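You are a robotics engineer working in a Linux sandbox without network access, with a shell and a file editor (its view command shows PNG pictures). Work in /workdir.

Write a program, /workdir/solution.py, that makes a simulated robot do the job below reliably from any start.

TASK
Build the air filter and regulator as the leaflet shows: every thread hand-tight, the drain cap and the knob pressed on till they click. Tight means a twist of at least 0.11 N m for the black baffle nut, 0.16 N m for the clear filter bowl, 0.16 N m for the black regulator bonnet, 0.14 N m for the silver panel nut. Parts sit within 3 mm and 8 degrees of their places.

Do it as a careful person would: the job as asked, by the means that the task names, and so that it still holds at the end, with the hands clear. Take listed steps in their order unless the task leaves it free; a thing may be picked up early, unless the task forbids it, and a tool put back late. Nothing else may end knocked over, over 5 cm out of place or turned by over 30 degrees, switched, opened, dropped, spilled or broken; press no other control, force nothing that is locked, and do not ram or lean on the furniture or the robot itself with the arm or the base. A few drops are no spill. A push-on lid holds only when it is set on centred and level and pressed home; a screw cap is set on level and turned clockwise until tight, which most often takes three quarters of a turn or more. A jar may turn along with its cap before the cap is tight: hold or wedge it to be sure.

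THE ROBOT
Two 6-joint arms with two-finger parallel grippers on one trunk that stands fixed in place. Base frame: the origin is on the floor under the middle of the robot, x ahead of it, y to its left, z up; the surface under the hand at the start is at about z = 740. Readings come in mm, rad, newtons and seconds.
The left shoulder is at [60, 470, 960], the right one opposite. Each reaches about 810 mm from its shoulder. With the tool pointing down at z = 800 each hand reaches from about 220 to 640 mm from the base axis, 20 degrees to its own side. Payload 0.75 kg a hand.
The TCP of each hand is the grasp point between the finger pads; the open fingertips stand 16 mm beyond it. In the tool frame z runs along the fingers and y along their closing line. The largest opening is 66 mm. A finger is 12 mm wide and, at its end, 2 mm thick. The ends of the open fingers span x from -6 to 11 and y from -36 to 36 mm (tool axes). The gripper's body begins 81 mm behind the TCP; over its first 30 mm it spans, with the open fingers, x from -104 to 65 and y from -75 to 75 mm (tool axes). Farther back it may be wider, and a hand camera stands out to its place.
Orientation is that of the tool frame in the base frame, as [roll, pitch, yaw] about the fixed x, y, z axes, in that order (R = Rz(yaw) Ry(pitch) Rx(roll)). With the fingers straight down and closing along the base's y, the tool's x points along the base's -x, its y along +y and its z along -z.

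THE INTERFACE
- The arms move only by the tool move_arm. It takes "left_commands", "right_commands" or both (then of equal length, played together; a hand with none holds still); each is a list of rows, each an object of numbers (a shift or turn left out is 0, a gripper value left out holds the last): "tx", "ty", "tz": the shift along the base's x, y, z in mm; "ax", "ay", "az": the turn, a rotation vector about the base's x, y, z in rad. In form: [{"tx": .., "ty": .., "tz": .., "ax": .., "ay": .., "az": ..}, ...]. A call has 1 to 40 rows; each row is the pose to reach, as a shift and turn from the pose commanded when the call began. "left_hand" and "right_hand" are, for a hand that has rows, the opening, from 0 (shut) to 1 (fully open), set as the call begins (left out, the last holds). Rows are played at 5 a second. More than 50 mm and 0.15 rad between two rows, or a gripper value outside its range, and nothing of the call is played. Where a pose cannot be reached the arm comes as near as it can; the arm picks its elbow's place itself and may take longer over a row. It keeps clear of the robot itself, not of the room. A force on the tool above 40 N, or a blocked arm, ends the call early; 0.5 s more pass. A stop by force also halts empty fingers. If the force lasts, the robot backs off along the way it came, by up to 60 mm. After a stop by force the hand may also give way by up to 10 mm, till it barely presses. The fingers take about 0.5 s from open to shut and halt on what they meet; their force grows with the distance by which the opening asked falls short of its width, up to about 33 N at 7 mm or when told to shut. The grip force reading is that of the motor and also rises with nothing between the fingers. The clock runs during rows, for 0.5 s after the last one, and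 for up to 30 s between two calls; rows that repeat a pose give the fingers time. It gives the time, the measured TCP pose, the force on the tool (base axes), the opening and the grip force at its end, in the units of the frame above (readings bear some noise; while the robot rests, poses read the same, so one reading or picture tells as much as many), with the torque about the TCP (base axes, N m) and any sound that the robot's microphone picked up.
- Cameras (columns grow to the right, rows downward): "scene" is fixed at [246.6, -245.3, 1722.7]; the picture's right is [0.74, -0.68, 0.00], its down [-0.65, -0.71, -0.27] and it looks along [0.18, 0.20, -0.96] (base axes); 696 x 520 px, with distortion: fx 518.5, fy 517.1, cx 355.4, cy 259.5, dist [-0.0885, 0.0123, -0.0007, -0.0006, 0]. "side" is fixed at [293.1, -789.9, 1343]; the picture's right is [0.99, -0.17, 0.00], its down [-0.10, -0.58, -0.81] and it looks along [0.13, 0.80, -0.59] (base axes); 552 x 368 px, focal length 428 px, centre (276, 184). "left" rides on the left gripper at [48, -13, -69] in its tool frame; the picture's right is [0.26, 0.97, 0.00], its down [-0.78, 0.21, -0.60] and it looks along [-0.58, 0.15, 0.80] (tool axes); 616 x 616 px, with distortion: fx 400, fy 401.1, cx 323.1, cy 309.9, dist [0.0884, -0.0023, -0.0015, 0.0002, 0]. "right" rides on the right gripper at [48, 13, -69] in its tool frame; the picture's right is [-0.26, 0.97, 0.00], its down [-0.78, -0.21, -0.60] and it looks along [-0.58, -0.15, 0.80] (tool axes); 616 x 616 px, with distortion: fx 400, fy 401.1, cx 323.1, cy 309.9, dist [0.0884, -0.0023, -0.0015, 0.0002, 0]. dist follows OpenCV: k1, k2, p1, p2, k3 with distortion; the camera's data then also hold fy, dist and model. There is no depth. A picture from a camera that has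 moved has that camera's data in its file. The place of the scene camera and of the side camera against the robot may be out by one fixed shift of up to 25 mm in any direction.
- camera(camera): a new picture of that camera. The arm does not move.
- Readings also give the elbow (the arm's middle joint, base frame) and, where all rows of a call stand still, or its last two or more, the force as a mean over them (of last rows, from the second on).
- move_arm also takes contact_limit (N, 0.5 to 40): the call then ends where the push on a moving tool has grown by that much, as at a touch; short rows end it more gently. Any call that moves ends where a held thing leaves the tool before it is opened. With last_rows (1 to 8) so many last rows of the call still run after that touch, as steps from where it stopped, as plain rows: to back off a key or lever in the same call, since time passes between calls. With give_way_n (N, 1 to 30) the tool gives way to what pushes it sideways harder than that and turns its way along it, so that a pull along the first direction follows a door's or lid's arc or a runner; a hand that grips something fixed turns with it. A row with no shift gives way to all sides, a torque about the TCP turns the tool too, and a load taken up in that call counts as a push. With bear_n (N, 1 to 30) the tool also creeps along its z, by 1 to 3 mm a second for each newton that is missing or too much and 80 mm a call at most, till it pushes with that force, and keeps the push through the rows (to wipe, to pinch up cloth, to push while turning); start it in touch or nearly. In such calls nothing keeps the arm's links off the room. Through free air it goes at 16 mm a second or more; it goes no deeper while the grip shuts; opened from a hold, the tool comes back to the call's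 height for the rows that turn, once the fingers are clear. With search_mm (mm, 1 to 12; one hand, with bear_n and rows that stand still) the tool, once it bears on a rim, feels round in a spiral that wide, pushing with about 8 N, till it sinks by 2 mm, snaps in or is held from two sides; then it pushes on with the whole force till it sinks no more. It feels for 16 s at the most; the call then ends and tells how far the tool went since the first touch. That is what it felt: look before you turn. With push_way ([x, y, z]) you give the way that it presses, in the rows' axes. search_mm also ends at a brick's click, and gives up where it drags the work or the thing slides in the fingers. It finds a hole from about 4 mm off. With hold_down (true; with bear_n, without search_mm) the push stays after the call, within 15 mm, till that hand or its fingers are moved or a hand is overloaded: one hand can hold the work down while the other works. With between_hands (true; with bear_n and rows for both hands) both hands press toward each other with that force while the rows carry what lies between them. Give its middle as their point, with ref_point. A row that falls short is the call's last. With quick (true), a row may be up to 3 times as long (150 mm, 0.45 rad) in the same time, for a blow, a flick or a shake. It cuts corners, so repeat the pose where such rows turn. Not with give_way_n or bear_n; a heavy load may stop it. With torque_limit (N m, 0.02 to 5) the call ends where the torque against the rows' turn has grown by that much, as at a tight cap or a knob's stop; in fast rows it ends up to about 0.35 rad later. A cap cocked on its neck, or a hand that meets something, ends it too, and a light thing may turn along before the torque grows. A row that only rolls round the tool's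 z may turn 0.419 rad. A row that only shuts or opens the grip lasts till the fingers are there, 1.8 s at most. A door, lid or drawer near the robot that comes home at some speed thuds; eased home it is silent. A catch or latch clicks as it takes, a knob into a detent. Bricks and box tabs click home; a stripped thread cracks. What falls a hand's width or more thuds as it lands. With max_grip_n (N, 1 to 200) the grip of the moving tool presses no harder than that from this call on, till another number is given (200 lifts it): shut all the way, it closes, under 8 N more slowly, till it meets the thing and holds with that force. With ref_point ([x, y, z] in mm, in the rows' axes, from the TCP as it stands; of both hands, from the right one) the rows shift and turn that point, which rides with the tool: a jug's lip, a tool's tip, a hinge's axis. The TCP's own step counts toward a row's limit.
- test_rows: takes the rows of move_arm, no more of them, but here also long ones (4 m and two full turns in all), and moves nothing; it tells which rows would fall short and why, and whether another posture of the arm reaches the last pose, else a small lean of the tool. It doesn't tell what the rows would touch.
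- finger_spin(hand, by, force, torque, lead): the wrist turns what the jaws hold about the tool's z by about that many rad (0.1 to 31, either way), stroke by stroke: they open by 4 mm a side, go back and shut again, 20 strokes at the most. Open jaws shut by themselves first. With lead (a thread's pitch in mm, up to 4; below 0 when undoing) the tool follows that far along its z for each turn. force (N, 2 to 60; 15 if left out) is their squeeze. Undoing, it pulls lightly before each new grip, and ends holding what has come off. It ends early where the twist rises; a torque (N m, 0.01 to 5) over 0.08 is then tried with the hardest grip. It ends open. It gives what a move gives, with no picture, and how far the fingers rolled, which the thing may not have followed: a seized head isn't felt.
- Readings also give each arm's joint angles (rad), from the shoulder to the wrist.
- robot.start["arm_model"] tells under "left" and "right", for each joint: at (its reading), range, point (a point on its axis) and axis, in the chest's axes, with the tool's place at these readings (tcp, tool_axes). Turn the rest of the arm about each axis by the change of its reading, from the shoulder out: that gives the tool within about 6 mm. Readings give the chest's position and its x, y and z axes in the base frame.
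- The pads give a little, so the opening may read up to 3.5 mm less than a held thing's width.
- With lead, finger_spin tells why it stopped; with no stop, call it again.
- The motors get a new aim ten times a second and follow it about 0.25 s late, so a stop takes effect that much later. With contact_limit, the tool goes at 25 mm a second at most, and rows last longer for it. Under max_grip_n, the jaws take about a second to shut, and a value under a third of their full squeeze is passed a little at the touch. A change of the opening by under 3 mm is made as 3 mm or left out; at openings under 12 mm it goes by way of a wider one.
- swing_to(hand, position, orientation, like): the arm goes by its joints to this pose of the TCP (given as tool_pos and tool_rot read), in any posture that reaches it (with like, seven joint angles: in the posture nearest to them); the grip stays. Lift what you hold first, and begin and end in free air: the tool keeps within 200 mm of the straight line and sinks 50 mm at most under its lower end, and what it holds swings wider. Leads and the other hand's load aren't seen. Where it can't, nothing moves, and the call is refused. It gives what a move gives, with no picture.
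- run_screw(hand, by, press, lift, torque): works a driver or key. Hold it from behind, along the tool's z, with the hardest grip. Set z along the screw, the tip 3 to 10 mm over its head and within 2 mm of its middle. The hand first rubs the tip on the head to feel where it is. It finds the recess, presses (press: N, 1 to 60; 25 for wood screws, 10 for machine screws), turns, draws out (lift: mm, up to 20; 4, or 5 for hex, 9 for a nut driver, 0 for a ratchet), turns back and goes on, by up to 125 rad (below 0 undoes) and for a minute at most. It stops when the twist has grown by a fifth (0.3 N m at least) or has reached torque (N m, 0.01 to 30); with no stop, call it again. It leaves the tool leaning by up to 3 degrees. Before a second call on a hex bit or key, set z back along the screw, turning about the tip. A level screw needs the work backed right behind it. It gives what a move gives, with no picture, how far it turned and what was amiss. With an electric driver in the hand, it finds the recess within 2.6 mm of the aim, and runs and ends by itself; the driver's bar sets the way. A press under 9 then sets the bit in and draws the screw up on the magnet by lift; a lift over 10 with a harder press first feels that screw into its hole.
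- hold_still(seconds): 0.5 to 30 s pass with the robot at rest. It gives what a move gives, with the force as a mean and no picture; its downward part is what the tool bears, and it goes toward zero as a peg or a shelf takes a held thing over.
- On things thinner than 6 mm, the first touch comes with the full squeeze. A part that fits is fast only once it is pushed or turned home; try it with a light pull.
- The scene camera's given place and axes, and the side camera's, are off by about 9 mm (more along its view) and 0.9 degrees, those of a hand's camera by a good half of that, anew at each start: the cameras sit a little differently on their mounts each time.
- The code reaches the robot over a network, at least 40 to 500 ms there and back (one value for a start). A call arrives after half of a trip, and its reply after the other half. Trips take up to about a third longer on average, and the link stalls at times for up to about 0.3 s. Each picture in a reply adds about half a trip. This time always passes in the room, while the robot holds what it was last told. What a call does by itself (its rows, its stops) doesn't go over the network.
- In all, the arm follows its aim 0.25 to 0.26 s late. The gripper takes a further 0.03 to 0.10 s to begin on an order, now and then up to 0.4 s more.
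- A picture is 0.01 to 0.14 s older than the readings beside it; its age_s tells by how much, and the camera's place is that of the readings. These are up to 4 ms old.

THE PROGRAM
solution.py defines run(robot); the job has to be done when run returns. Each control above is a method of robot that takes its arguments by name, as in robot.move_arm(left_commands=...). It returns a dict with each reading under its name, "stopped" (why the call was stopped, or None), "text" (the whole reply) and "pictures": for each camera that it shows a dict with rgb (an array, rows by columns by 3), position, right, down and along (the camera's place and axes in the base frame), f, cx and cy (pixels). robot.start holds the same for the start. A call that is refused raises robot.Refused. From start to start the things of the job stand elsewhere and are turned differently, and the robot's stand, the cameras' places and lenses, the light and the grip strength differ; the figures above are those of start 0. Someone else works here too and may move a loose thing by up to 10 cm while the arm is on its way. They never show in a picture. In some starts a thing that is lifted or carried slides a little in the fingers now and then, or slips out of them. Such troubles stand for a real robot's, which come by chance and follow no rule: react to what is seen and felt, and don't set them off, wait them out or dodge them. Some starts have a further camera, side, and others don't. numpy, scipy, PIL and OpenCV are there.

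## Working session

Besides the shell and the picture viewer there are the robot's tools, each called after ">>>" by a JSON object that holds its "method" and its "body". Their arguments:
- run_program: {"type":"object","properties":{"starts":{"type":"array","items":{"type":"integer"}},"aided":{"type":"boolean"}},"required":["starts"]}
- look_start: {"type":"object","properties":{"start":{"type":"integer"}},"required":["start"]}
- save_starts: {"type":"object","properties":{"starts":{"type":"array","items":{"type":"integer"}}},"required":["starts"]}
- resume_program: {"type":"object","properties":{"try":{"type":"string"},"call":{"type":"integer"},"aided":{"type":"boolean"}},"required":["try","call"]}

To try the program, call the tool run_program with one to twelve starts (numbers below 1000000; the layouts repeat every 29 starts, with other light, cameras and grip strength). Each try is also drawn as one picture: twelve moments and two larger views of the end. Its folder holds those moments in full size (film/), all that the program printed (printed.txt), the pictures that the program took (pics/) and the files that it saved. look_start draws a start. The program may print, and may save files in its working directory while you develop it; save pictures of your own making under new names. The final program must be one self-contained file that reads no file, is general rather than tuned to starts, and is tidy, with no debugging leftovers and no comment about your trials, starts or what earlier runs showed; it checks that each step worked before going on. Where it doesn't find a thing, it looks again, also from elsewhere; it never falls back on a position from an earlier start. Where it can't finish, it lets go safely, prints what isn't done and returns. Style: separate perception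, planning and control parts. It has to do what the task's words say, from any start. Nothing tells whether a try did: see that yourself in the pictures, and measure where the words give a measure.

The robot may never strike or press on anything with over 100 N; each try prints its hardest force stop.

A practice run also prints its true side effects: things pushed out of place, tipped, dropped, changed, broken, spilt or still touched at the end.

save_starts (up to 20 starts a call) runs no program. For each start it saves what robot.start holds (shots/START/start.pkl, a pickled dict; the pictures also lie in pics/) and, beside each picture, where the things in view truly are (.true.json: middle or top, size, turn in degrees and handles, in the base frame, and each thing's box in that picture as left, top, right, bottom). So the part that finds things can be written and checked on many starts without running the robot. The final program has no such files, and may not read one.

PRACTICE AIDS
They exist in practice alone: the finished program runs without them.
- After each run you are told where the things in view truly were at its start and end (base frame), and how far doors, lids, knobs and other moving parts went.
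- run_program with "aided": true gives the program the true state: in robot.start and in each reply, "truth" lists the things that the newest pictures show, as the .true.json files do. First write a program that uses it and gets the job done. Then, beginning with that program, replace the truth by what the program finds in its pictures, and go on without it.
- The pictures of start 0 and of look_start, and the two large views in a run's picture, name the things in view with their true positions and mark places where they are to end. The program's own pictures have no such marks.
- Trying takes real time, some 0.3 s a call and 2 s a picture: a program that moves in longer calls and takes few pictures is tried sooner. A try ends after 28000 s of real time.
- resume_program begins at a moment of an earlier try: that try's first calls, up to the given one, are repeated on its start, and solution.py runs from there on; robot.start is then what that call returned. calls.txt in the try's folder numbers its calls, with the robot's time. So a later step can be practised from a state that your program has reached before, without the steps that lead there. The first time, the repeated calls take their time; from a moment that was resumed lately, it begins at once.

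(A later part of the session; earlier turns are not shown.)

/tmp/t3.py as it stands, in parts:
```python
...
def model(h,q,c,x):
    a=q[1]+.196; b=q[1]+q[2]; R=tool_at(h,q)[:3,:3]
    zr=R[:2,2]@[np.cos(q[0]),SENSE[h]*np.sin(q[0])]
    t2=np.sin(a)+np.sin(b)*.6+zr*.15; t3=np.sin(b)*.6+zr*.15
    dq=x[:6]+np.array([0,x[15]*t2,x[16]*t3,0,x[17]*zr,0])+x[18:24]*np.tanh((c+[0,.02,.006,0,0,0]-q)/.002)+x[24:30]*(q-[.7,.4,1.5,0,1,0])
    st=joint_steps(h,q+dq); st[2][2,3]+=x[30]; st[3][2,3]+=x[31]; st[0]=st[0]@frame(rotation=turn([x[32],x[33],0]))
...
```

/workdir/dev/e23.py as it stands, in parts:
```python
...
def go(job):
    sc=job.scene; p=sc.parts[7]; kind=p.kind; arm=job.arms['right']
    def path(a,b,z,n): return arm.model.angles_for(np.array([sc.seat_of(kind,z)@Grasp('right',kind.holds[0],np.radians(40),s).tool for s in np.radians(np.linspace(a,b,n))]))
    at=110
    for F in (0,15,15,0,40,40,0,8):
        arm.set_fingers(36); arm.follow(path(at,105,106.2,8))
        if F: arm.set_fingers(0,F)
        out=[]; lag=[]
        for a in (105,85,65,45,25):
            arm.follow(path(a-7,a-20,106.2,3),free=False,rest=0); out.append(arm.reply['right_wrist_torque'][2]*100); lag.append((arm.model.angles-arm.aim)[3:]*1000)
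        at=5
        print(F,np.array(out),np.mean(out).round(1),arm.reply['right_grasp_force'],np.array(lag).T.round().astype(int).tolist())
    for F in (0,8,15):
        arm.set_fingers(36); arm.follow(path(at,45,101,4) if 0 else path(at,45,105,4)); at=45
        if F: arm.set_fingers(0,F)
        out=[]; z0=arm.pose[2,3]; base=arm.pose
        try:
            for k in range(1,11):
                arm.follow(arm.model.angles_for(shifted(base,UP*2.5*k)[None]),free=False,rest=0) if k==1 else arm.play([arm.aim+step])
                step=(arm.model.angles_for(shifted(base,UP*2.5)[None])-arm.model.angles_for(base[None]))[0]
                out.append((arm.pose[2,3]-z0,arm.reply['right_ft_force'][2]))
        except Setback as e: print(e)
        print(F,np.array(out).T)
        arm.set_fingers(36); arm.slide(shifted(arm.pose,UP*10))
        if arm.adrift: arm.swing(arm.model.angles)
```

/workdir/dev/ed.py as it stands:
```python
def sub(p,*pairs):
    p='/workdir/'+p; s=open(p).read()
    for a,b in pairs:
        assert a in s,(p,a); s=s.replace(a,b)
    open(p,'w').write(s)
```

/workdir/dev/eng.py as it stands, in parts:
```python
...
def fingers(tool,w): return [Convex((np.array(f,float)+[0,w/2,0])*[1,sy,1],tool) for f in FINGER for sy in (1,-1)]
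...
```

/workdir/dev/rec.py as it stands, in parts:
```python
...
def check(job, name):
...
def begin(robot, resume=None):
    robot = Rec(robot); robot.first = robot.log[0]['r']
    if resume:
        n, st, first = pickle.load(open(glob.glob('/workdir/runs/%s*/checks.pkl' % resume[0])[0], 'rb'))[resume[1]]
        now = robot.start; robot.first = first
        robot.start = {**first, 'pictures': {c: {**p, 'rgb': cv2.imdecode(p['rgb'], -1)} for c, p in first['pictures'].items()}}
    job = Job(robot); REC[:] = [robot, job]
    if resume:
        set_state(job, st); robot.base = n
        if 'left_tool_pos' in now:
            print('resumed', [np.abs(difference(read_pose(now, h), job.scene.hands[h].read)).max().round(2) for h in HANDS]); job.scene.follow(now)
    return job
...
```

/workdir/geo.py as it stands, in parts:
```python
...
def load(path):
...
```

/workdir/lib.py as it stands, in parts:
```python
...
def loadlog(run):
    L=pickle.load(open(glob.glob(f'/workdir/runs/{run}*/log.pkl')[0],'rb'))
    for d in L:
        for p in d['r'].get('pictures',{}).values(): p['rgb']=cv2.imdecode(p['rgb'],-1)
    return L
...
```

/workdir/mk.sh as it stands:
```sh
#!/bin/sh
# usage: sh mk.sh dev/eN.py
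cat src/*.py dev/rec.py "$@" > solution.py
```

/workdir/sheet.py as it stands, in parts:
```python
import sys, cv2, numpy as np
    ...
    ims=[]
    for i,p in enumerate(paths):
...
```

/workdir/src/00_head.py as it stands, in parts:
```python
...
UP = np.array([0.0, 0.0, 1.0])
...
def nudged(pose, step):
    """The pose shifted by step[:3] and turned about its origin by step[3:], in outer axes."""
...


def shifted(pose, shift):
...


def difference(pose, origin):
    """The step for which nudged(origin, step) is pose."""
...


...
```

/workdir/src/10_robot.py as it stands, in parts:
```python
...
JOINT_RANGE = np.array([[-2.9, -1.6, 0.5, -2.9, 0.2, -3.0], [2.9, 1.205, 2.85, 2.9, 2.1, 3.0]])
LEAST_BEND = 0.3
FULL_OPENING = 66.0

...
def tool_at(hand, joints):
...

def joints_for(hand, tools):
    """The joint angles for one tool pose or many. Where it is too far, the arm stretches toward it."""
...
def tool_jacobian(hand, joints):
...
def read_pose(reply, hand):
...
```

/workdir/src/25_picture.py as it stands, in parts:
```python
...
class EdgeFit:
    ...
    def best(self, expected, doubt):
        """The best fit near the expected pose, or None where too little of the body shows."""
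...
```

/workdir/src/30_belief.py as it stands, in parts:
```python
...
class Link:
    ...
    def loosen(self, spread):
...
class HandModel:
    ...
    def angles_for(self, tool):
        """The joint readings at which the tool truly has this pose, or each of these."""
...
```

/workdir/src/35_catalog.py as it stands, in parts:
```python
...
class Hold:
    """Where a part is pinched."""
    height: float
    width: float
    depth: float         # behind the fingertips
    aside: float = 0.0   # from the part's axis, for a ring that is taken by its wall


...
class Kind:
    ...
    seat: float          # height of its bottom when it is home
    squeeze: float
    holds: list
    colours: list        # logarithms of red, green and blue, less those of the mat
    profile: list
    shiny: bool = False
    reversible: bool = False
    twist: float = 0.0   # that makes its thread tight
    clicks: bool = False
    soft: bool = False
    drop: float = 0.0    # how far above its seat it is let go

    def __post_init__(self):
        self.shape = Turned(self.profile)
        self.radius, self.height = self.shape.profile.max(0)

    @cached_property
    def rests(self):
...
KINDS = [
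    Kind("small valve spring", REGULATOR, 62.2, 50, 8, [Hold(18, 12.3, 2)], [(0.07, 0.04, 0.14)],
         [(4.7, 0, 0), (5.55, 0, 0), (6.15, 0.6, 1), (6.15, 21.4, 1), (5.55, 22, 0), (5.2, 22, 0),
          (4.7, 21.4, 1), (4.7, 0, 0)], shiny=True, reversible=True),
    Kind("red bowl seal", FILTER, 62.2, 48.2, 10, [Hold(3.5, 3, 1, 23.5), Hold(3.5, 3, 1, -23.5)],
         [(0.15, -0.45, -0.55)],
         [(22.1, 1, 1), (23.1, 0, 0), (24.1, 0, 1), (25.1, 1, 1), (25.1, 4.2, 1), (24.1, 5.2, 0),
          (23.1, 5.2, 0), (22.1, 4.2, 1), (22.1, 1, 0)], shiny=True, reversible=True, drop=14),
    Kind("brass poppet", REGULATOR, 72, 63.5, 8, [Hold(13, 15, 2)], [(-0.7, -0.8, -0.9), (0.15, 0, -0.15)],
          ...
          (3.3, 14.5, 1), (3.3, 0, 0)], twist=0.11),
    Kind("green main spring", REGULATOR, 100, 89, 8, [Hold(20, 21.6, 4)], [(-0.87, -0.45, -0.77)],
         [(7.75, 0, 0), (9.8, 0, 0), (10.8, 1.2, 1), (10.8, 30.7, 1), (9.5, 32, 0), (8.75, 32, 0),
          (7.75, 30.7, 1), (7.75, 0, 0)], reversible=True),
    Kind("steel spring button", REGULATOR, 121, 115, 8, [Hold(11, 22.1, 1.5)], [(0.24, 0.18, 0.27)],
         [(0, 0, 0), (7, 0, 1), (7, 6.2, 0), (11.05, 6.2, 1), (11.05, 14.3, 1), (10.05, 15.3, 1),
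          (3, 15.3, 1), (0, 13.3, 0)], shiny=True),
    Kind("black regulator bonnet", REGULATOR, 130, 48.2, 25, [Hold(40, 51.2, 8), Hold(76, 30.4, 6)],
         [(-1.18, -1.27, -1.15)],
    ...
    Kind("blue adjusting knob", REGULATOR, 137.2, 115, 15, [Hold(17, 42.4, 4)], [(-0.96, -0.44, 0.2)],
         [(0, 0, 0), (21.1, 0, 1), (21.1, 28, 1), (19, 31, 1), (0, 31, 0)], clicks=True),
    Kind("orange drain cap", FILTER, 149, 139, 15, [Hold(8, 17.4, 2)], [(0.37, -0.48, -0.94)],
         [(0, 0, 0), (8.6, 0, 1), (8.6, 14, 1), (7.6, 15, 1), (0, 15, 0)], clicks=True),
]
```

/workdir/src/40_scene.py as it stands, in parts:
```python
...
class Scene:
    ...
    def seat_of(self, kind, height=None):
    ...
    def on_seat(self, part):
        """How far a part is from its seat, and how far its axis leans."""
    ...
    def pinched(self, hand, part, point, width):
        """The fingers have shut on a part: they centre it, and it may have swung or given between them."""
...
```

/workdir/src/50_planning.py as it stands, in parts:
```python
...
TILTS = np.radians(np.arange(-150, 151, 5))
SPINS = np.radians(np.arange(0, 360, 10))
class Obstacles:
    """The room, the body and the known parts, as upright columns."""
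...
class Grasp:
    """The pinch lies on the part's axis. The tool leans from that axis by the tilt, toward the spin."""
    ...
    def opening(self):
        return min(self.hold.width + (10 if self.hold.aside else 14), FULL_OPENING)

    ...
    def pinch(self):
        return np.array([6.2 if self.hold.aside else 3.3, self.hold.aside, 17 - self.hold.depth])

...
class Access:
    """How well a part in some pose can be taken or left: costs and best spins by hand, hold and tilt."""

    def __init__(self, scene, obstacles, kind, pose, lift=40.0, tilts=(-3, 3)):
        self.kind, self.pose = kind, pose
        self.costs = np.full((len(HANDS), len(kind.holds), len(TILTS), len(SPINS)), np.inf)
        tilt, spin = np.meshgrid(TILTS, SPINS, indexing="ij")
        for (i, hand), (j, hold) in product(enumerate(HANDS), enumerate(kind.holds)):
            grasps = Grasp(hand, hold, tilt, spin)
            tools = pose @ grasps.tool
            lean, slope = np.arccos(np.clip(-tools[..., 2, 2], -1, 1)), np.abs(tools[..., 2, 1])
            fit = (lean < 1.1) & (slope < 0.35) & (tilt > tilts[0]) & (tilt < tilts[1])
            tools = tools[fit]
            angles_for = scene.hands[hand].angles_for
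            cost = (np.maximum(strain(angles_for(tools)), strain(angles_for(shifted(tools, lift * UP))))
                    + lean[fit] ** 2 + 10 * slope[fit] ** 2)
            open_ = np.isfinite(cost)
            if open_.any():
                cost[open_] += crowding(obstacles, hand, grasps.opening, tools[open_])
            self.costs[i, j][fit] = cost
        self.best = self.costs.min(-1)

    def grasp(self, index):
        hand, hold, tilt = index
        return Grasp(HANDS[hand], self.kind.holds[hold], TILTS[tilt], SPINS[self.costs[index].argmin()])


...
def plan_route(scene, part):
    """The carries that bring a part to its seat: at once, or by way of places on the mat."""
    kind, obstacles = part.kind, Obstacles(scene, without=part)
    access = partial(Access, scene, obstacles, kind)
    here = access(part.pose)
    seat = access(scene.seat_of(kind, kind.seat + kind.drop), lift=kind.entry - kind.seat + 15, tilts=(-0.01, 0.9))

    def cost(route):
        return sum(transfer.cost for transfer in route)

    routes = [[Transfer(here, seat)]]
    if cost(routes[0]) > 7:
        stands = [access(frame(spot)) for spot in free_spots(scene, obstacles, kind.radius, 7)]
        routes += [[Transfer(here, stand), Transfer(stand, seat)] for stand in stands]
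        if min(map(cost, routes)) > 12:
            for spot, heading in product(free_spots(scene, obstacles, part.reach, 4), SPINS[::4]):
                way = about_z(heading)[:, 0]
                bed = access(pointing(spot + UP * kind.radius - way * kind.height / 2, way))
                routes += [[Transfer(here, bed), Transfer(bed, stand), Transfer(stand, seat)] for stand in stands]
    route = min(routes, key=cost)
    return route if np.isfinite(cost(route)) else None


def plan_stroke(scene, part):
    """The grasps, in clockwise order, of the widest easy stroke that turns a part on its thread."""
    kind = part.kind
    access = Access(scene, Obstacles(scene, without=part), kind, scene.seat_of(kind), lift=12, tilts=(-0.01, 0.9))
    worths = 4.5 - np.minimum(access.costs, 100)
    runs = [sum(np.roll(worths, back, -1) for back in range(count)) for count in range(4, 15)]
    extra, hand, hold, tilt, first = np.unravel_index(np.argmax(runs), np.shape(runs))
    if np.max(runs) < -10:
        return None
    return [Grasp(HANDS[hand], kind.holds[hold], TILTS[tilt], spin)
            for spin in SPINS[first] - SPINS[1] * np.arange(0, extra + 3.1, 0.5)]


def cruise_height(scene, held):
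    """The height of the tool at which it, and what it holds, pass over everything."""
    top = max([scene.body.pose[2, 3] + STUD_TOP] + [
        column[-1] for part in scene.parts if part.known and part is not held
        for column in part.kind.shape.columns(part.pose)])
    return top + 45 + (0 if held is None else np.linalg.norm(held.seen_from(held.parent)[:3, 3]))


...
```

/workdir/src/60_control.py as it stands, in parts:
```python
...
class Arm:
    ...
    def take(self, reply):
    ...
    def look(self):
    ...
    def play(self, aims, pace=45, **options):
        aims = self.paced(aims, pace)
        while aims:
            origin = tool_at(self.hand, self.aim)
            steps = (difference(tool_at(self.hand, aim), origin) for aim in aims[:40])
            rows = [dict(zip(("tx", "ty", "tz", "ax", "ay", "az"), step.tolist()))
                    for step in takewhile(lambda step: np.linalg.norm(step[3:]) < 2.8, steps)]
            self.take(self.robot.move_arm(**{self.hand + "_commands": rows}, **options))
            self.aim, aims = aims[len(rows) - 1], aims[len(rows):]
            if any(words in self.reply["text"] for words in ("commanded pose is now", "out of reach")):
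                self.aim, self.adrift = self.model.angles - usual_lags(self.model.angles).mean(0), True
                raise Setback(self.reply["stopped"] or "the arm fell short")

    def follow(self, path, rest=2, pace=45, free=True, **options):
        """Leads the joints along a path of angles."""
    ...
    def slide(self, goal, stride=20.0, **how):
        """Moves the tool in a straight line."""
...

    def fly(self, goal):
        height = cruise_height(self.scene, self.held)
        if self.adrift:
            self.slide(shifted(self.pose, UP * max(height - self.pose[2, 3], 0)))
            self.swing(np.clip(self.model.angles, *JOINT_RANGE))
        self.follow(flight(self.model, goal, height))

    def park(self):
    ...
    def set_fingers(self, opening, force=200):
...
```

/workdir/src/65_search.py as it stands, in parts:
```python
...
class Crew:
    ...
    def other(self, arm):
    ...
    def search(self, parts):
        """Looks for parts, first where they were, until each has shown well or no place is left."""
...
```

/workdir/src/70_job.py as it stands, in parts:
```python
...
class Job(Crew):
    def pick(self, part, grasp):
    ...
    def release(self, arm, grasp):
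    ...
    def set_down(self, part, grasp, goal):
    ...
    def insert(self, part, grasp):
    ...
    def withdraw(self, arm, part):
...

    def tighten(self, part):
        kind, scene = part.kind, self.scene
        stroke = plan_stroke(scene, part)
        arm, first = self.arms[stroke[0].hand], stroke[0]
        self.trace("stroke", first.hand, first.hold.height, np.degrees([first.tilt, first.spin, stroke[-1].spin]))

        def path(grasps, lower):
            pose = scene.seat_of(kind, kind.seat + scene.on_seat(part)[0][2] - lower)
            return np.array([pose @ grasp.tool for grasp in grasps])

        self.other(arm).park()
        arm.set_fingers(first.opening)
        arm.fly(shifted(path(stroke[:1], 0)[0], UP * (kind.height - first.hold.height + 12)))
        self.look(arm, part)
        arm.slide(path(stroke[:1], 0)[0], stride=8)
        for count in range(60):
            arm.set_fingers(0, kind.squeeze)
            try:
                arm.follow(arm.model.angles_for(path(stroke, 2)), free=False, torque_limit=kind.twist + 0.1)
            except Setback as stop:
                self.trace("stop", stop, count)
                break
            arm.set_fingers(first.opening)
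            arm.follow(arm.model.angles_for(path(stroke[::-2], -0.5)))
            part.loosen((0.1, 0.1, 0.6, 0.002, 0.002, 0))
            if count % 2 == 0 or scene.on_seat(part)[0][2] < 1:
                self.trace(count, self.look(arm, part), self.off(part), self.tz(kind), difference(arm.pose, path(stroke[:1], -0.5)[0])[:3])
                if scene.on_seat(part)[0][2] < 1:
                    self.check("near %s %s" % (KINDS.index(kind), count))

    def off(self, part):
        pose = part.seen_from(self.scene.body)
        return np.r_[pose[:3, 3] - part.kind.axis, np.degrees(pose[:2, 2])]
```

```bash
cd /workdir
cat > /tmp/x.py <<'E'
exec(open('dev/ed.py').read())
s=open('src/70_job.py').read()
a=s.index('    def tighten(self, part):'); b=s.index('    def off(self, part):')
s=s[:a]+'''    def tighten(self, part):
        kind, scene = part.kind, self.scene
        stroke = plan_stroke(scene, part)
        arm, first = self.arms[stroke[0].hand], stroke[0]
        self.trace("stroke", first.hand, first.hold.height, np.degrees([first.tilt, first.spin, stroke[-1].spin]))

        def tools(grasps, higher):
            pose = scene.seat_of(kind, kind.seat + scene.on_seat(part)[0][2] + higher)
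            return np.array([pose @ grasp.tool for grasp in grasps])

        def turn_once(grip, stages=1):
            """Gives the mean torque that the motors show, and goes back with open fingers."""
            torques = []
            if grip:
                arm.set_fingers(0, grip)
            for stage in np.array_split(arm.model.angles_for(tools(stroke[1:], -1)), stages):
                arm.follow(stage, rest=0, free=False)
                torques.append(arm.reply[arm.hand + "_wrist_torque"][2])
            arm.set_fingers(first.opening)
            arm.follow(arm.model.angles_for(tools(stroke[-2::-1], 0)))
            return np.mean(torques)

        self.other(arm).park()
        arm.set_fingers(first.opening)
        arm.fly(tools(stroke[:1], kind.height - first.hold.height + 12)[0])
        self.look(arm, part)
        arm.slide(tools(stroke[:1], 0)[0], stride=8)
        grip = min(6 * kind.twist / (first.hold.width / 1000), 35)
        heights = [np.inf]
        for count in range(30):
            turn_once(grip), turn_once(grip)
            part.loosen((0.1, 0.1, 1.0, 0.002, 0.002, 0))
            self.trace(count, self.look(arm, part), self.off(part), self.tz(kind), arm.model.opening)
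            heights.append(scene.on_seat(part)[0][2])
            if count > 1 and heights[-2] - heights[-1] < 0.25:
                break
        self.trace("twist", 100 * (turn_once(grip, 6) - turn_once(0, 6)), grip, self.tz(kind))
        self.trace("twist", 100 * (turn_once(40, 6) - turn_once(0, 6)), 40, self.tz(kind))
        arm.slide(tools(stroke[:1], kind.height - first.hold.height + 12)[0], stride=8)

'''+s[b:]
open('src/70_job.py','w').write(s)
sub('src/50_planning.py',("for spin in SPINS[first] - SPINS[1] * np.arange(0, extra + 3.1, 0.5)]","for spin in SPINS[first] - np.arange(0, SPINS[extra + 3] + 0.02, 0.125)]"))
E
python3 - < /tmp/x.py
cat > dev/e24.py <<'E'
RESUME=('031','near 7 15')
def go(job):
    sc=job.scene; arm=job.arms['right']; kind=KINDS[7]; t0=time.time()
    def path(a,b,z,n): return arm.model.angles_for(np.array([sc.seat_of(kind,z)@Grasp('right',kind.holds[0],np.radians(40),s).tool for s in np.radians(np.linspace(a,b,n))]))
    arm.set_fingers(0,40); arm.follow(path(110,-20,106,19),free=False); arm.set_fingers(36); arm.slide(shifted(arm.pose,UP*30),stride=8)
    for i in (8,9,10):
        p=sc.parts[i]; check(job,i)
        job.search([p]); r=plan_route(job.scene,p)
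        print(p.kind.name,[(t.take.hand,t.take.hold.height,np.degrees([t.take.tilt,t.take.spin,t.leave.spin])) for t in r],time.time()-t0)
        for t in r[:-1]: job.pick(p,t.take); job.set_down(p,t.leave,t.goal.pose)
        t=r[-1]; job.pick(p,t.take); check(job,'held%d'%i); job.insert(p,t.leave); arm=job.arms[t.leave.hand]
        job.release(arm,t.leave); job.withdraw(arm,p)
        print(job.tz(KINDS[6],KINDS[8],KINDS[9],KINDS[10]))
    check(job,'on')
E
sh mk.sh dev/e24.py
```

```text
(no output)
```

>>> {"method": "resume_program", "body": {"try": "031_start0", "call": 450, "aided": true}}

```text
start 0: the program ran to its end; ended at 965 s after 120 calls; force stops 0; side effects: none; picture: runs/034_start0/film.png
truly, at the start (base frame, mm): red bowl seal middle [345.0, 70.0, 761.0], turned -90.0 degrees; white swirl vane middle [345.0, 150.0, 758.0], turned -90.0 degrees; bronze filter element middle [345.0, 225.0, 768.0], turned -90.0 degrees; black bowl guard middle [465.0, 225.0, 782.0], turned -90.0 degrees; small valve spring middle [379.0, -295.0, 763.0], turned -123.0 degrees; brass poppet middle [414.0, -179.0, 767.0], turned 104.0 degrees; white valve seat middle [345.0, -350.0, 763.0], turned -90.0 degrees; black diaphragm middle [285.0, -377.0, 755.0], turned -58.0 degrees; green main spring middle [308.0, -112.0, 768.0], turned 42.0 degrees; steel spring button middle [562.0, -354.0, 759.0], turned 127.0 degrees; black baffle nut middle [423.0, 87.0, 759.0], turned -124.0 degrees; clear filter bowl middle [540.0, 140.0, 800.0], turned -90.0 degrees; orange drain cap middle [430.0, 145.0, 759.0], turned -90.0 degrees; black regulator bonnet middle [499.0, -386.0, 778.0], turned -69.0 degrees; silver panel nut middle [631.0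, -289.0, 745.0], turned -159.0 degrees; blue adjusting knob middle [587.0, -120.0, 767.0], turned -140.0 degrees
truly, at the end (base frame, mm): red bowl seal middle [490.0, -17.0, 804.0], turned -108.0 degrees; white swirl vane middle [491.0, -16.0, 822.0], turned -140.0 degrees; bronze filter element middle [491.0, -17.0, 844.0], turned -158.0 degrees; black bowl guard middle [465.0, 225.0, 782.0], turned -90.0 degrees; white valve seat middle [489.0, -112.0, 827.0], turned -49.0 degrees; black diaphragm middle [490.0, -112.0, 846.0], turned 166.0 degrees; green main spring middle [490.0, -113.0, 859.0], turned 32.0 degrees; steel spring button middle [491.0, -114.0, 876.0], turned 145.0 degrees; black baffle nut middle [491.0, -17.0, 867.0], turned -177.0 degrees; clear filter bowl middle [540.0, 140.0, 800.0], turned -90.0 degrees; orange drain cap middle [430.0, 145.0, 759.0], turned -90.0 degrees; black regulator bonnet middle [490.0, -113.0, 851.0], turned -174.0 degrees; silver panel nut middle [631.0, -289.0, 745.0], turned -159.0 degrees; blue adjusting knob middle [587.0, -120.0, 767.0], turned -140.0 degrees; filter regulator body middle [491.0, -65.0, 811.0], turned -90.0 degrees; filter parts board middle [445.0, -65.0, 751.0], turned -90.0 degrees
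resumed [np.float64(0.3), np.float64(0.2)]
CHECK 8 454
green main spring [('right', 20, array([10., 50., 40.]))] 46.73955965042114
  468 pick [-0.3 -0.1  0.5] width 21.2 21.6 [True] [-0.2  0.   0.3 -0.1  0.6  0. ]
CHECK held8 468
  479 at [2 2] [ -1.1  -0.2 102.1   0.    0.1] [-0.4  0.5 85.7  0.   0.2]
  482 down 93.2 [-0.5 -0.  93.3  0.1  0.2] [-0.9, 0.6, 3.1]
  483 down 90.2 [-0.  -0.1 90.5 -0.   0.1] [0.6, 3.4, 4.0]
  485 end [2] [-0.1 -0.1 90.6 -0.   0.1]
  489 left [2] [ 0.  -0.  88.2 -0.7 -0.1]
[([490.0, -112.0, 846.0], 166.0, 0), ([490.0, -113.0, 859.0], 32.0, 0), ([562.0, -354.0, 759.0], 126.0, 0), ([504.0, -385.0, 778.0], 14.0, 91)]
CHECK 9 490
steel spring button [('right', 11, array([10., 20., 40.]))] 100.031973361969
  505 pick [-0.2  0.   0.6] width 20.7 22.1 [True] [ 0.5 -0.   0.3  0.1  0.  -0. ]
CHECK held9 505
  515 at [2 2] [ -0.2  -0.3 124.4   0.1   0. ] [-0.  -0.1 88.3 -0.7  0. ]
  518 down 119.2 [ -0.8   0.3 118.4   0.1   0.1] [2.6, 2.0, 3.7]
  519 down 116.2 [  0.   -0.6 115.8   0.    0.1] [0.4, 1.6, 3.2]
  521 end [2] [  0.2  -0.7 115.9   0.    0.1]
  525 left [2] [  0.3  -0.6 114.3   0.1   0.2]
[([490.0, -112.0, 846.0], 166.0, 0), ([490.0, -113.0, 859.0], 32.0, 0), ([491.0, -113.0, 876.0], 145.0, 0), ([504.0, -385.0, 778.0], 14.0, 91)]
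CHECK 10 526
black regulator bonnet [('right', 76, array([40.,  0., 20.]))] 146.53075909614563
  541 pick [ 1.3 -1.   0.5] width 29.8 30.4 [True] [ 0.9  0.3 -0.7 -0.2  0.2  0.1]
CHECK held10 541
  551 at [2 0] [ -0.5  -1.5 133.3   0.3   0.2] [  0.3  -0.6 114.3   0.1   0.1]
  552 down 126.0 [ -0.6  -1.  124.    0.2   0.1] [0.9, 0.5, 3.1]
  553 down 116.0 [ -0.3  -0.7 114.2   0.1   0.1] [1.4, 1.5, 3.5]
  554 down 106.0 [ -0.5  -0.4 104.6   0.2   0.1] [2.2, 1.2, 3.8]
  555 down 96.0 [-1.  -1.2 94.1  0.2  0.2] [0.2, 1.3, 2.8]
  556 down 86.0 [-0.7 -1.8 84.8  0.2  0.2] [1.9, 1.5, 4.1]
  557 down 76.0 [-1.1 -1.  74.3  0.3  0.2] [2.4, 0.5, 3.5]
  558 down 66.0 [-0.8 -0.3 64.7  0.3  0.1] [0.9, 1.1, 3.4]
  559 down 56.0 [-1.6 -0.9 53.2  0.4  0.1] [0.5, -1.4, 3.8]
  562 down 52.4 [-1.4 -0.8 52.4  0.2  0.3] [0.3, 0.4, 5.7]
  563 down 49.4 [-0.9 -0.6 52.4  0.1  0.2] [-3.4, -1.4, 11.0]
  565 end [1] [-1.  -0.8 52.5  0.1  0.2]
  569 left [1] [-0.3 -0.1 51.8  0.4 -0.1]
[([490.0, -112.0, 846.0], 166.0, 0), ([490.0, -113.0, 859.0], 32.0, 0), ([491.0, -114.0, 876.0], 145.0, 0), ([490.0, -113.0, 851.0], -174.0, 0)]
CHECK on 570
```

```bash
cd /workdir
cat > /tmp/x.py <<'E'
from lib import *
X=[];Y=[];Q=[]
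for run,res in (('034',('031','near 7 15')),('033',('031','near 7 15')),('031',('030','on'))):
    n,st,first=pickle.load(open(glob.glob('runs/%s*/checks.pkl'%res[0])[0],'rb'))[res[1]]
    h='right'; cmd=tool_at(h,st['arms'][h][0]['aim'])
    L=pickle.load(open(glob.glob(f'runs/{run}*/log.pkl')[0],'rb'))
    for d in L:
        if d['f']!='move_arm' or h+'_commands' not in d['k']: continue
        r=d['r']
        if r['stopped']: break
        cmd=nudged(cmd,np.array(list(d['k'][h+'_commands'][-1].values())))
        q=joints_for(h,read_pose(r,h)); J=tool_jacobian(h,q); w=np.r_[np.array(r[h+'_ft_force'])/1000,r[h+'_wrist_torque']]
        X.append(q-joints_for(h,cmd)); Y.append(J.T@w); Q.append(q)
X,Y,Q=map(np.array,(X,Y,Q)); print(len(X))
out=(305.85*np.sin(Q[:,1]+.196)+300*np.sin(Q[:,1]+Q[:,2]))/1000
for j in range(6):
    A=np.c_[X[:,j],np.ones(len(X)),out]; c=np.linalg.lstsq(A,Y[:,j],rcond=None)[0]
    print(j,c,'res',np.std(Y[:,j]-A@c).round(3),'sd',Y[:,j].std().round(3),'lag sd',(1000*X[:,j].std()).round(1), 'inv', (1/np.linalg.lstsq(np.c_[Y[:,j],np.ones(len(X)),out],X[:,j],rcond=None)[0][0]).round(1))
import matplotlib; matplotlib.use('Agg'); import matplotlib.pyplot as P
f,a=P.subplots(2,3,figsize=(12,7))
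for j in range(6): a.flat[j].scatter(1000*X[:,j],Y[:,j],c=out,s=6)
P.savefig('v/a.png',dpi=80)
E
python3 - < /tmp/x.py
```

```text
504
0 [450.19  -0.47   0.04] res 1.281 sd 1.91 lag sd 3.1 inv 820.4
1 [48.18 -5.38  9.49] res 1.531 sd 1.746 lag sd 15.4 inv 253.8
2 [78.02 -7.41 16.76] res 1.981 sd 2.268 lag sd 11.3 inv 482.0
3 [13.88 -0.35  0.72] res 0.22 sd 0.241 lag sd 6.8 inv 90.6
4 [-65.85  -9.36  20.85] res 1.582 sd 1.922 lag sd 7.2 inv -792.9
5 [ 0.35 -0.04  0.07] res 0.047 sd 0.047 lag sd 8.9 inv 80.4Traceback (most recent call last):
  File "<stdin>", line 19, in <module>
ModuleNotFoundError: No module named 'matplotlib'
```

```bash
cd /workdir; cat > /tmp/x.py <<'E'
exec(open('dev/ed.py').read())
sub('src/10_robot.py',("LEAST_BEND = 0.3\n","STIFFNESS = np.array([43, 265, 227, 78, 37, 10.4])  # N m per rad\nLEAST_BEND = 0.3\n"))
sub('src/35_catalog.py',
('''    """Where a part is pinched."""
    height: float
    width: float
    depth: float         # behind the fingertips
    aside: float = 0.0   # from the part's axis, for a ring that is taken by its wall
''','''    """Where the fingers meet a part."""
    height: float
    width: float
    depth: float         # behind the fingertips
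    aside: float = 0.0   # from the part's axis, for a ring that is taken by its wall
    across: float = 3.3  # along the fingertips' edge
    room: float = 14.0   # by which they are opened wider beforehand
'''),
("    clicks: bool = False\n","    push: Hold = None    # where it is pressed home\n    clicks: bool = False\n"),
("[Hold(3.5, 3, 1, 23.5), Hold(3.5, 3, 1, -23.5)],\n         [(0.15, -0.45, -0.55)],","[Hold(3.5, 3, 1, side, 6.2, 10) for side in (23.5, -23.5)],\n         [(0.15, -0.45, -0.55)],"),
("(22.1, 1, 0)], shiny=True, reversible=True, drop=14)","(22.1, 1, 0)], shiny=True, reversible=True, drop=14,\n         push=Hold(9.3, 45.5, 0, 0, 7, 0))"),
("(19, 31, 1), (0, 31, 0)], clicks=True)","(19, 31, 1), (0, 31, 0)], clicks=True,\n         push=Hold(31, 0, 0.2, 0, -2.5, 3))"),
("(7.6, 15, 1), (0, 15, 0)], clicks=True)","(7.6, 15, 1), (0, 15, 0)], clicks=True,\n         push=Hold(15, 0, 0.2, 0, -2.5, 3))"),
("REGULATOR, 100, 89, 8","REGULATOR, 99.6, 88.3, 8"),("REGULATOR, 121, 115, 8","REGULATOR, 120.3, 114.3, 8"),("REGULATOR, 130, 48.2, 25","REGULATOR, 129.6, 48.2, 25"))
sub('src/50_planning.py',
("min(self.hold.width + (10 if self.hold.aside else 14), FULL_OPENING)","min(self.hold.width + self.hold.room, FULL_OPENING)"),
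("np.array([6.2 if self.hold.aside else 3.3, self.hold.aside,","np.array([self.hold.across, self.hold.aside,"),
("def __init__(self, scene, obstacles, kind, pose, lift=40.0, tilts=(-3, 3)):\n        self.kind, self.pose = kind, pose","def __init__(self, scene, obstacles, holds, pose, lift=40.0, tilts=(-3, 3)):\n        self.holds, self.pose = holds, pose"),
("len(kind.holds), len(TILTS)","len(holds), len(TILTS)"),("enumerate(kind.holds))","enumerate(holds))"),("self.kind.holds[hold]","self.holds[hold]"),
("partial(Access, scene, obstacles, kind)","partial(Access, scene, obstacles, kind.holds)"),
("Obstacles(scene, without=part), kind, scene.seat_of(kind), lift=12","Obstacles(scene, without=part), kind.holds, scene.seat_of(kind), lift=12"),
('''def cruise_height(scene, held):''','''def plan_push(scene, part):
    access = Access(scene, Obstacles(scene, without=part), [part.kind.push], scene.seat_of(part.kind),
                    lift=25, tilts=(0.15, 0.7))
    return access.grasp(np.unravel_index(access.best.argmin(), access.best.shape))


def cruise_height(scene, held):'''))
sub('src/60_control.py',
('''    def fly(self, goal):''','''    def push(self, force):
        """Adds a downward force at the fingertips, by straining each joint as much as that takes."""
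        force = -force * UP
        wrench = np.r_[force, np.cross(17 * self.pose[:3, 2], force)] / 1000
        self.play([self.aim + tool_jacobian(self.hand, self.model.angles).T @ wrench / STIFFNESS] * 2, pace=5)

    def fly(self, goal):'''))
sub('src/70_job.py',
('''    def off(self, part):''','''    def press(self, part):
        kind, scene, grasp = part.kind, self.scene, plan_push(self.scene, part)
        arm = self.arms[grasp.hand]
        self.trace("push", grasp.hand, np.degrees([grasp.tilt, grasp.spin]))

        def tool(higher):
            return scene.seat_of(kind, kind.seat + scene.on_seat(part)[0][2] + higher) @ grasp.tool

        self.other(arm).park()
        arm.set_fingers(grasp.opening)
        arm.fly(tool(25))
        self.look(arm, part)
        arm.slide(tool(6))
        self.look(arm, part)
        arm.slide(tool(0), stride=2, free=False)
        touch, home = arm.aim, scene.seat_of(kind) @ grasp.tool
        for force in range(3, 40, 3):
            arm.push(3)
            self.trace(force, difference(arm.pose, home)[:3], arm.reply[arm.hand + "_ft_force"])
            if "click" in arm.reply["text"]:
                break
        arm.play([touch], pace=10)
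        arm.slide(tool(25))
        part.loosen((0.3, 0.3, 3, 0.01, 0.01, 0))
        self.trace("pressed", self.look(arm, part), self.off(part), self.tz(kind))

    def off(self, part):'''))
E
python3 - < /tmp/x.py
cat > dev/e25.py <<'E'
RESUME=('034','on')
def go(job):
    sc=job.scene
    job.tighten(sc.parts[10])
    for i in range(11,16):
        p=sc.parts[i]; check(job,i)
        job.search([p]); r=plan_route(job.scene,p)
        print(p.kind.name,[(t.take.hand,t.take.hold.height,np.degrees([t.take.tilt,t.take.spin,t.leave.spin])) for t in r])
        for t in r[:-1]: job.pick(p,t.take); job.set_down(p,t.leave,t.goal.pose)
        t=r[-1]; job.pick(p,t.take); check(job,'held%d'%i); job.insert(p,t.leave); arm=job.arms[t.leave.hand]
        job.release(arm,t.leave); job.withdraw(arm,p)
        print(job.tz(p.kind)); check(job,'on%d'%i)
        if p.kind.twist: job.tighten(p)
        if p.kind.push: job.press(p)
    for a in job.arms.values(): a.park()
E
sh mk.sh dev/e25.py
```

```text
(no output)
```

>>> {"method": "resume_program", "body": {"try": "034_start0", "call": 570, "aided": true}}

```text
start 0: the program ran to its end; ended at 1085 s after 41 calls; force stops 0; side effects: fr bonnet is still touched; picture: runs/035_start0/film.png
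truly, at the start (base frame, mm): red bowl seal middle [345.0, 70.0, 761.0], turned -90.0 degrees; white swirl vane middle [345.0, 150.0, 758.0], turned -90.0 degrees; bronze filter element middle [345.0, 225.0, 768.0], turned -90.0 degrees; black bowl guard middle [465.0, 225.0, 782.0], turned -90.0 degrees; small valve spring middle [379.0, -295.0, 763.0], turned -123.0 degrees; brass poppet middle [414.0, -179.0, 767.0], turned 104.0 degrees; white valve seat middle [345.0, -350.0, 763.0], turned -90.0 degrees; black diaphragm middle [285.0, -377.0, 755.0], turned -58.0 degrees; green main spring middle [308.0, -112.0, 768.0], turned 42.0 degrees; steel spring button middle [562.0, -354.0, 759.0], turned 127.0 degrees; black baffle nut middle [423.0, 87.0, 759.0], turned -124.0 degrees; clear filter bowl middle [540.0, 140.0, 800.0], turned -90.0 degrees; orange drain cap middle [430.0, 145.0, 759.0], turned -90.0 degrees; black regulator bonnet middle [499.0, -386.0, 778.0], turned -69.0 degrees; silver panel nut middle [631.0, -289.0, 745.0], turned -159.0 degrees; blue adjusting knob middle [587.0, -120.0, 767.0], turned -140.0 degrees
truly, at the end (base frame, mm): red bowl seal middle [488.0, -28.0, 808.0], turned -115.0 degrees; white swirl vane middle [487.0, -27.0, 825.0], turned -147.0 degrees; bronze filter element middle [485.0, -28.0, 847.0], turned -165.0 degrees; black bowl guard middle [465.0, 225.0, 782.0], turned -90.0 degrees; white valve seat middle [474.0, -121.0, 831.0], turned -58.0 degrees; black diaphragm middle [474.0, -121.0, 850.0], turned 157.0 degrees; green main spring middle [473.0, -121.0, 862.0], turned 23.0 degrees; steel spring button middle [472.0, -122.0, 879.0], turned 136.0 degrees; black baffle nut middle [483.0, -27.0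, 871.0], turned 176.0 degrees; clear filter bowl middle [540.0, 140.0, 800.0], turned -90.0 degrees; orange drain cap middle [430.0, 145.0, 759.0], turned -90.0 degrees; black regulator bonnet middle [473.0, -122.0, 850.0], turned 179.0 degrees; silver panel nut middle [631.0, -289.0, 745.0], turned -159.0 degrees; blue adjusting knob middle [587.0, -120.0, 767.0], turned -140.0 degrees; filter regulator body middle [482.0, -75.0, 814.0], turned -97.0 degrees; filter parts board middle [445.0, -65.0, 751.0], turned -90.0 degrees
resumed [np.float64(0.1), np.float64(0.2)]
  570 stroke right 40 [ 10.  110.  -18.9]
  585 0 [True] [-0.  -0.4 51.1  0.  -0.2] [([490.0, -113.0, 849.0], -73.0, 0)] 65.3
  595 1 [False] [-0.1 -0.4 51.1  0.  -0.2] [([490.0, -113.0, 848.0], 28.0, 0)] 64.9
  605 2 [True] [-0.  -0.4 48.7  0.  -0.3] [([490.0, -113.0, 847.0], -174.0, 0)] 64.9
!! 611 move_arm stopped in row 17 (right hand): the held thing left the tool [reset]
SETBACK stopped in row 17 (right hand): the held thing left the tool; the commanded pose is now the measured one
```

```bash
cd /workdir; cat > /tmp/x.py <<'E'
from lib import *
L=loadlog('035')
for d in L:
    if d['f']=='move_arm' and d['n']>575:
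        r=d['r']; k=d['k']; rows=k.get('right_commands')
        if rows is None: continue
        print(d['n'],len(rows),k.get('right_hand'),k.get('max_grip_n'),round(r['time_s']),np.array(r['right_tool_pos']),np.array(r['right_ft_force']),np.array(r['right_wrist_torque']),r['right_grip_width'],r['right_grasp_force'],np.round(r['right_joint angles'],2)[[0,1,3,4,5,6]])
E
python3 - < /tmp/x.py
```

```text
576 7 0.0 18.75 981 [ 490.8 -112.7  854.2] [2.  0.7 5.4] [-0.1   0.1  -0.03] 51.3 18.8 [ 0.64  0.83  0.97  0.14  1.32 -1.35]
577 20 None None 986 [ 496.6 -117.1  854.5] [-13.5 -12.9   0.1] [ 0.66 -0.18  0.05] 51.3 19.4 [ 0.74  0.82  1.   -0.18  1.28  1.09]
578 3 0.9878787878787879 200 987 [ 497.1 -117.6  854.7] [-7.5 -7.7  1.2] [0.01 0.09 0.  ] 65.5 0.1 [ 0.74  0.82  1.   -0.19  1.29  1.09]
579 23 None None 992 [ 491.3 -112.1  853.9] [-15.  -10.4  -0.2] [ 0.06 -0.24 -0.03] 65.5 0.0 [ 0.64  0.83  0.96  0.14  1.32 -1.35]
580 7 0.0 18.75 995 [ 490.5 -111.9  854. ] [-17.5 -11.5   0.5] [ 0.16 -0.57 -0.1 ] 51.2 19.7 [ 0.64  0.84  0.96  0.15  1.33 -1.35]
581 20 None None 1000 [ 497.3 -117.4  854.5] [-11.8 -12.4   0.7] [ 0.54 -0.38  0.1 ] 51.2 19.7 [ 0.74  0.81  1.01 -0.19  1.27  1.09]
582 3 0.9878787878787879 200 1001 [ 497.4 -117.4  854.6] [ 0.9 -0.1  2.8] [-0.1   0.2  -0.07] 65.3 0.2 [ 0.74  0.81  1.   -0.19  1.28  1.09]
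583 23 None None 1006 [ 491.5 -112.2  854.5] [-8.8 -6.4  1.1] [-0.02 -0.09 -0.01] 65.3 0.1 [ 0.64  0.83  0.96  0.14  1.32 -1.35]
586 7 0.0 18.75 1009 [ 491.  -112.4  854.4] [-16.8 -11.8   0. ] [ 0.17 -0.45 -0.12] 51.9 19.3 [ 0.64  0.83  0.96  0.15  1.33 -1.35]
587 20 None None 1014 [ 496.8 -117.4  854.9] [-11.1 -11.4  -0.9] [ 0.35 -0.3   0.1 ] 51.9 19.7 [ 0.74  0.81  1.01 -0.19  1.27  1.08]
588 3 0.9878787878787879 200 1016 [ 497.3 -117.8  854.9] [-1.4 -1.4  0.3] [0.09 0.   0.  ] 64.9 0.1 [ 0.74  0.81  1.01 -0.19  1.27  1.09]
589 23 None None 1021 [ 491.1 -112.4  853.3] [-15.1 -10.   -0.4] [ 0.08 -0.21 -0.04] 64.9 0.1 [ 0.64  0.83  0.96  0.15  1.32 -1.35]
590 7 0.0 18.75 1023 [ 490.8 -112.6  853.3] [-16.7 -10.6   1.5] [ 0.21 -0.41 -0.05] 52.0 18.8 [ 0.64  0.83  0.96  0.15  1.33 -1.35]
591 20 None None 1028 [ 496.7 -117.6  853.7] [-10.7 -11.2   0.6] [ 0.24 -0.14  0.08] 52.0 19.4 [ 0.74  0.81  1.01 -0.19  1.27  1.09]
592 3 0.9878787878787879 200 1029 [ 495.9 -118.1  852.4] [-12.5 -11.   -0.5] [ 0.12 -0.21  0.03] 64.9 0.1 [ 0.74  0.81  1.01 -0.19  1.28  1.09]
593 23 None None 1034 [ 490.9 -113.3  852.4] [-12.2  -9.4  -0.4] [ 0.02 -0.13 -0.03] 64.9 0.1 [ 0.64  0.83  0.97  0.15  1.32 -1.35]
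596 7 0.0 18.75 1038 [ 491.1 -113.1  853.2] [-15.7 -11.2   0. ] [ 0.16 -0.37 -0.09] 51.5 18.7 [ 0.64  0.83  0.97  0.15  1.32 -1.35]
597 20 None None 1042 [ 496.  -117.1  853.4] [-11.9 -11.5   0.3] [ 0.38 -0.04  0.09] 51.3 19.1 [ 0.74  0.81  1.01 -0.18  1.27  1.08]
598 3 0.9878787878787879 200 1044 [ 496.5 -117.7  853.4] [-9.5 -8.3  0.7] [0.04 0.06 0.05] 65.5 0.1 [ 0.74  0.81  1.01 -0.19  1.27  1.09]
599 23 None None 1049 [ 491.6 -112.4  852.4] [-14.8 -10.1  -0.4] [ 0.09 -0.2  -0.04] 65.5 0.1 [ 0.64  0.83  0.96  0.15  1.32 -1.35]
600 7 0.0 18.75 1052 [ 491.1 -112.2  852. ] [-16.6 -11.6   0.4] [ 0.15 -0.49 -0.04] 51.5 19.5 [ 0.64  0.84  0.95  0.15  1.33 -1.35]
601 20 None None 1056 [ 495.3 -116.9  853.3] [-12.5 -11.4   0.6] [ 0.24 -0.16  0.42] 52.2 19.5 [ 0.74  0.81  1.02 -0.19  1.26  1.06]
602 3 0.9878787878787879 200 1058 [ 494.9 -116.7  853.2] [-3.9 -3.5 -0.2] [ 0.05 -0.17  0.05] 64.9 0.1 [ 0.74  0.81  1.02 -0.19  1.27  1.07]
603 23 None None 1063 [ 491.  -112.9  852.6] [-14.1 -11.2  -0.5] [ 0.13 -0.16 -0.04] 64.9 0.1 [ 0.64  0.83  0.97  0.15  1.31 -1.34]
606 7 0.0 18.75 1066 [ 491.2 -113.1  852.6] [-11.3  -7.6   0.8] [ 0.   -0.07  0.06] 51.5 18.9 [ 0.64  0.83  0.97  0.15  1.31 -1.35]
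607 20 None None 1071 [ 495.1 -116.8  850.4] [-11.3 -11.9  -0.7] [ 0.22 -0.11  0.36] 52.4 19.4 [ 0.75  0.81  1.02 -0.19  1.26  1.07]
608 3 0.9878787878787879 200 1073 [ 494.7 -116.5  850.3] [-2.5 -2.1  0.2] [ 0.06 -0.1   0.03] 64.9 0.0 [ 0.75  0.81  1.02 -0.19  1.27  1.07]
609 23 None None 1078 [ 491.6 -112.8  849.5] [-14.4 -10.1  -0.4] [ 0.07 -0.23 -0.03] 64.9 0.0 [ 0.64  0.84  0.96  0.15  1.32 -1.35]
610 7 0.0 18.75 1081 [ 491.2 -112.9  849.5] [-16.4 -11.2   0. ] [ 0.25 -0.46 -0.13] 51.5 19.6 [ 0.64  0.84  0.96  0.15  1.32 -1.35]
611 20 None None 1085 [ 511.7 -119.7  859.9] [11.6  8.1  2.6] [-0.36  0.64 -0.24] 3.6 8.8 [ 0.7   0.76  1.09 -0.14  1.13  0.57]
```

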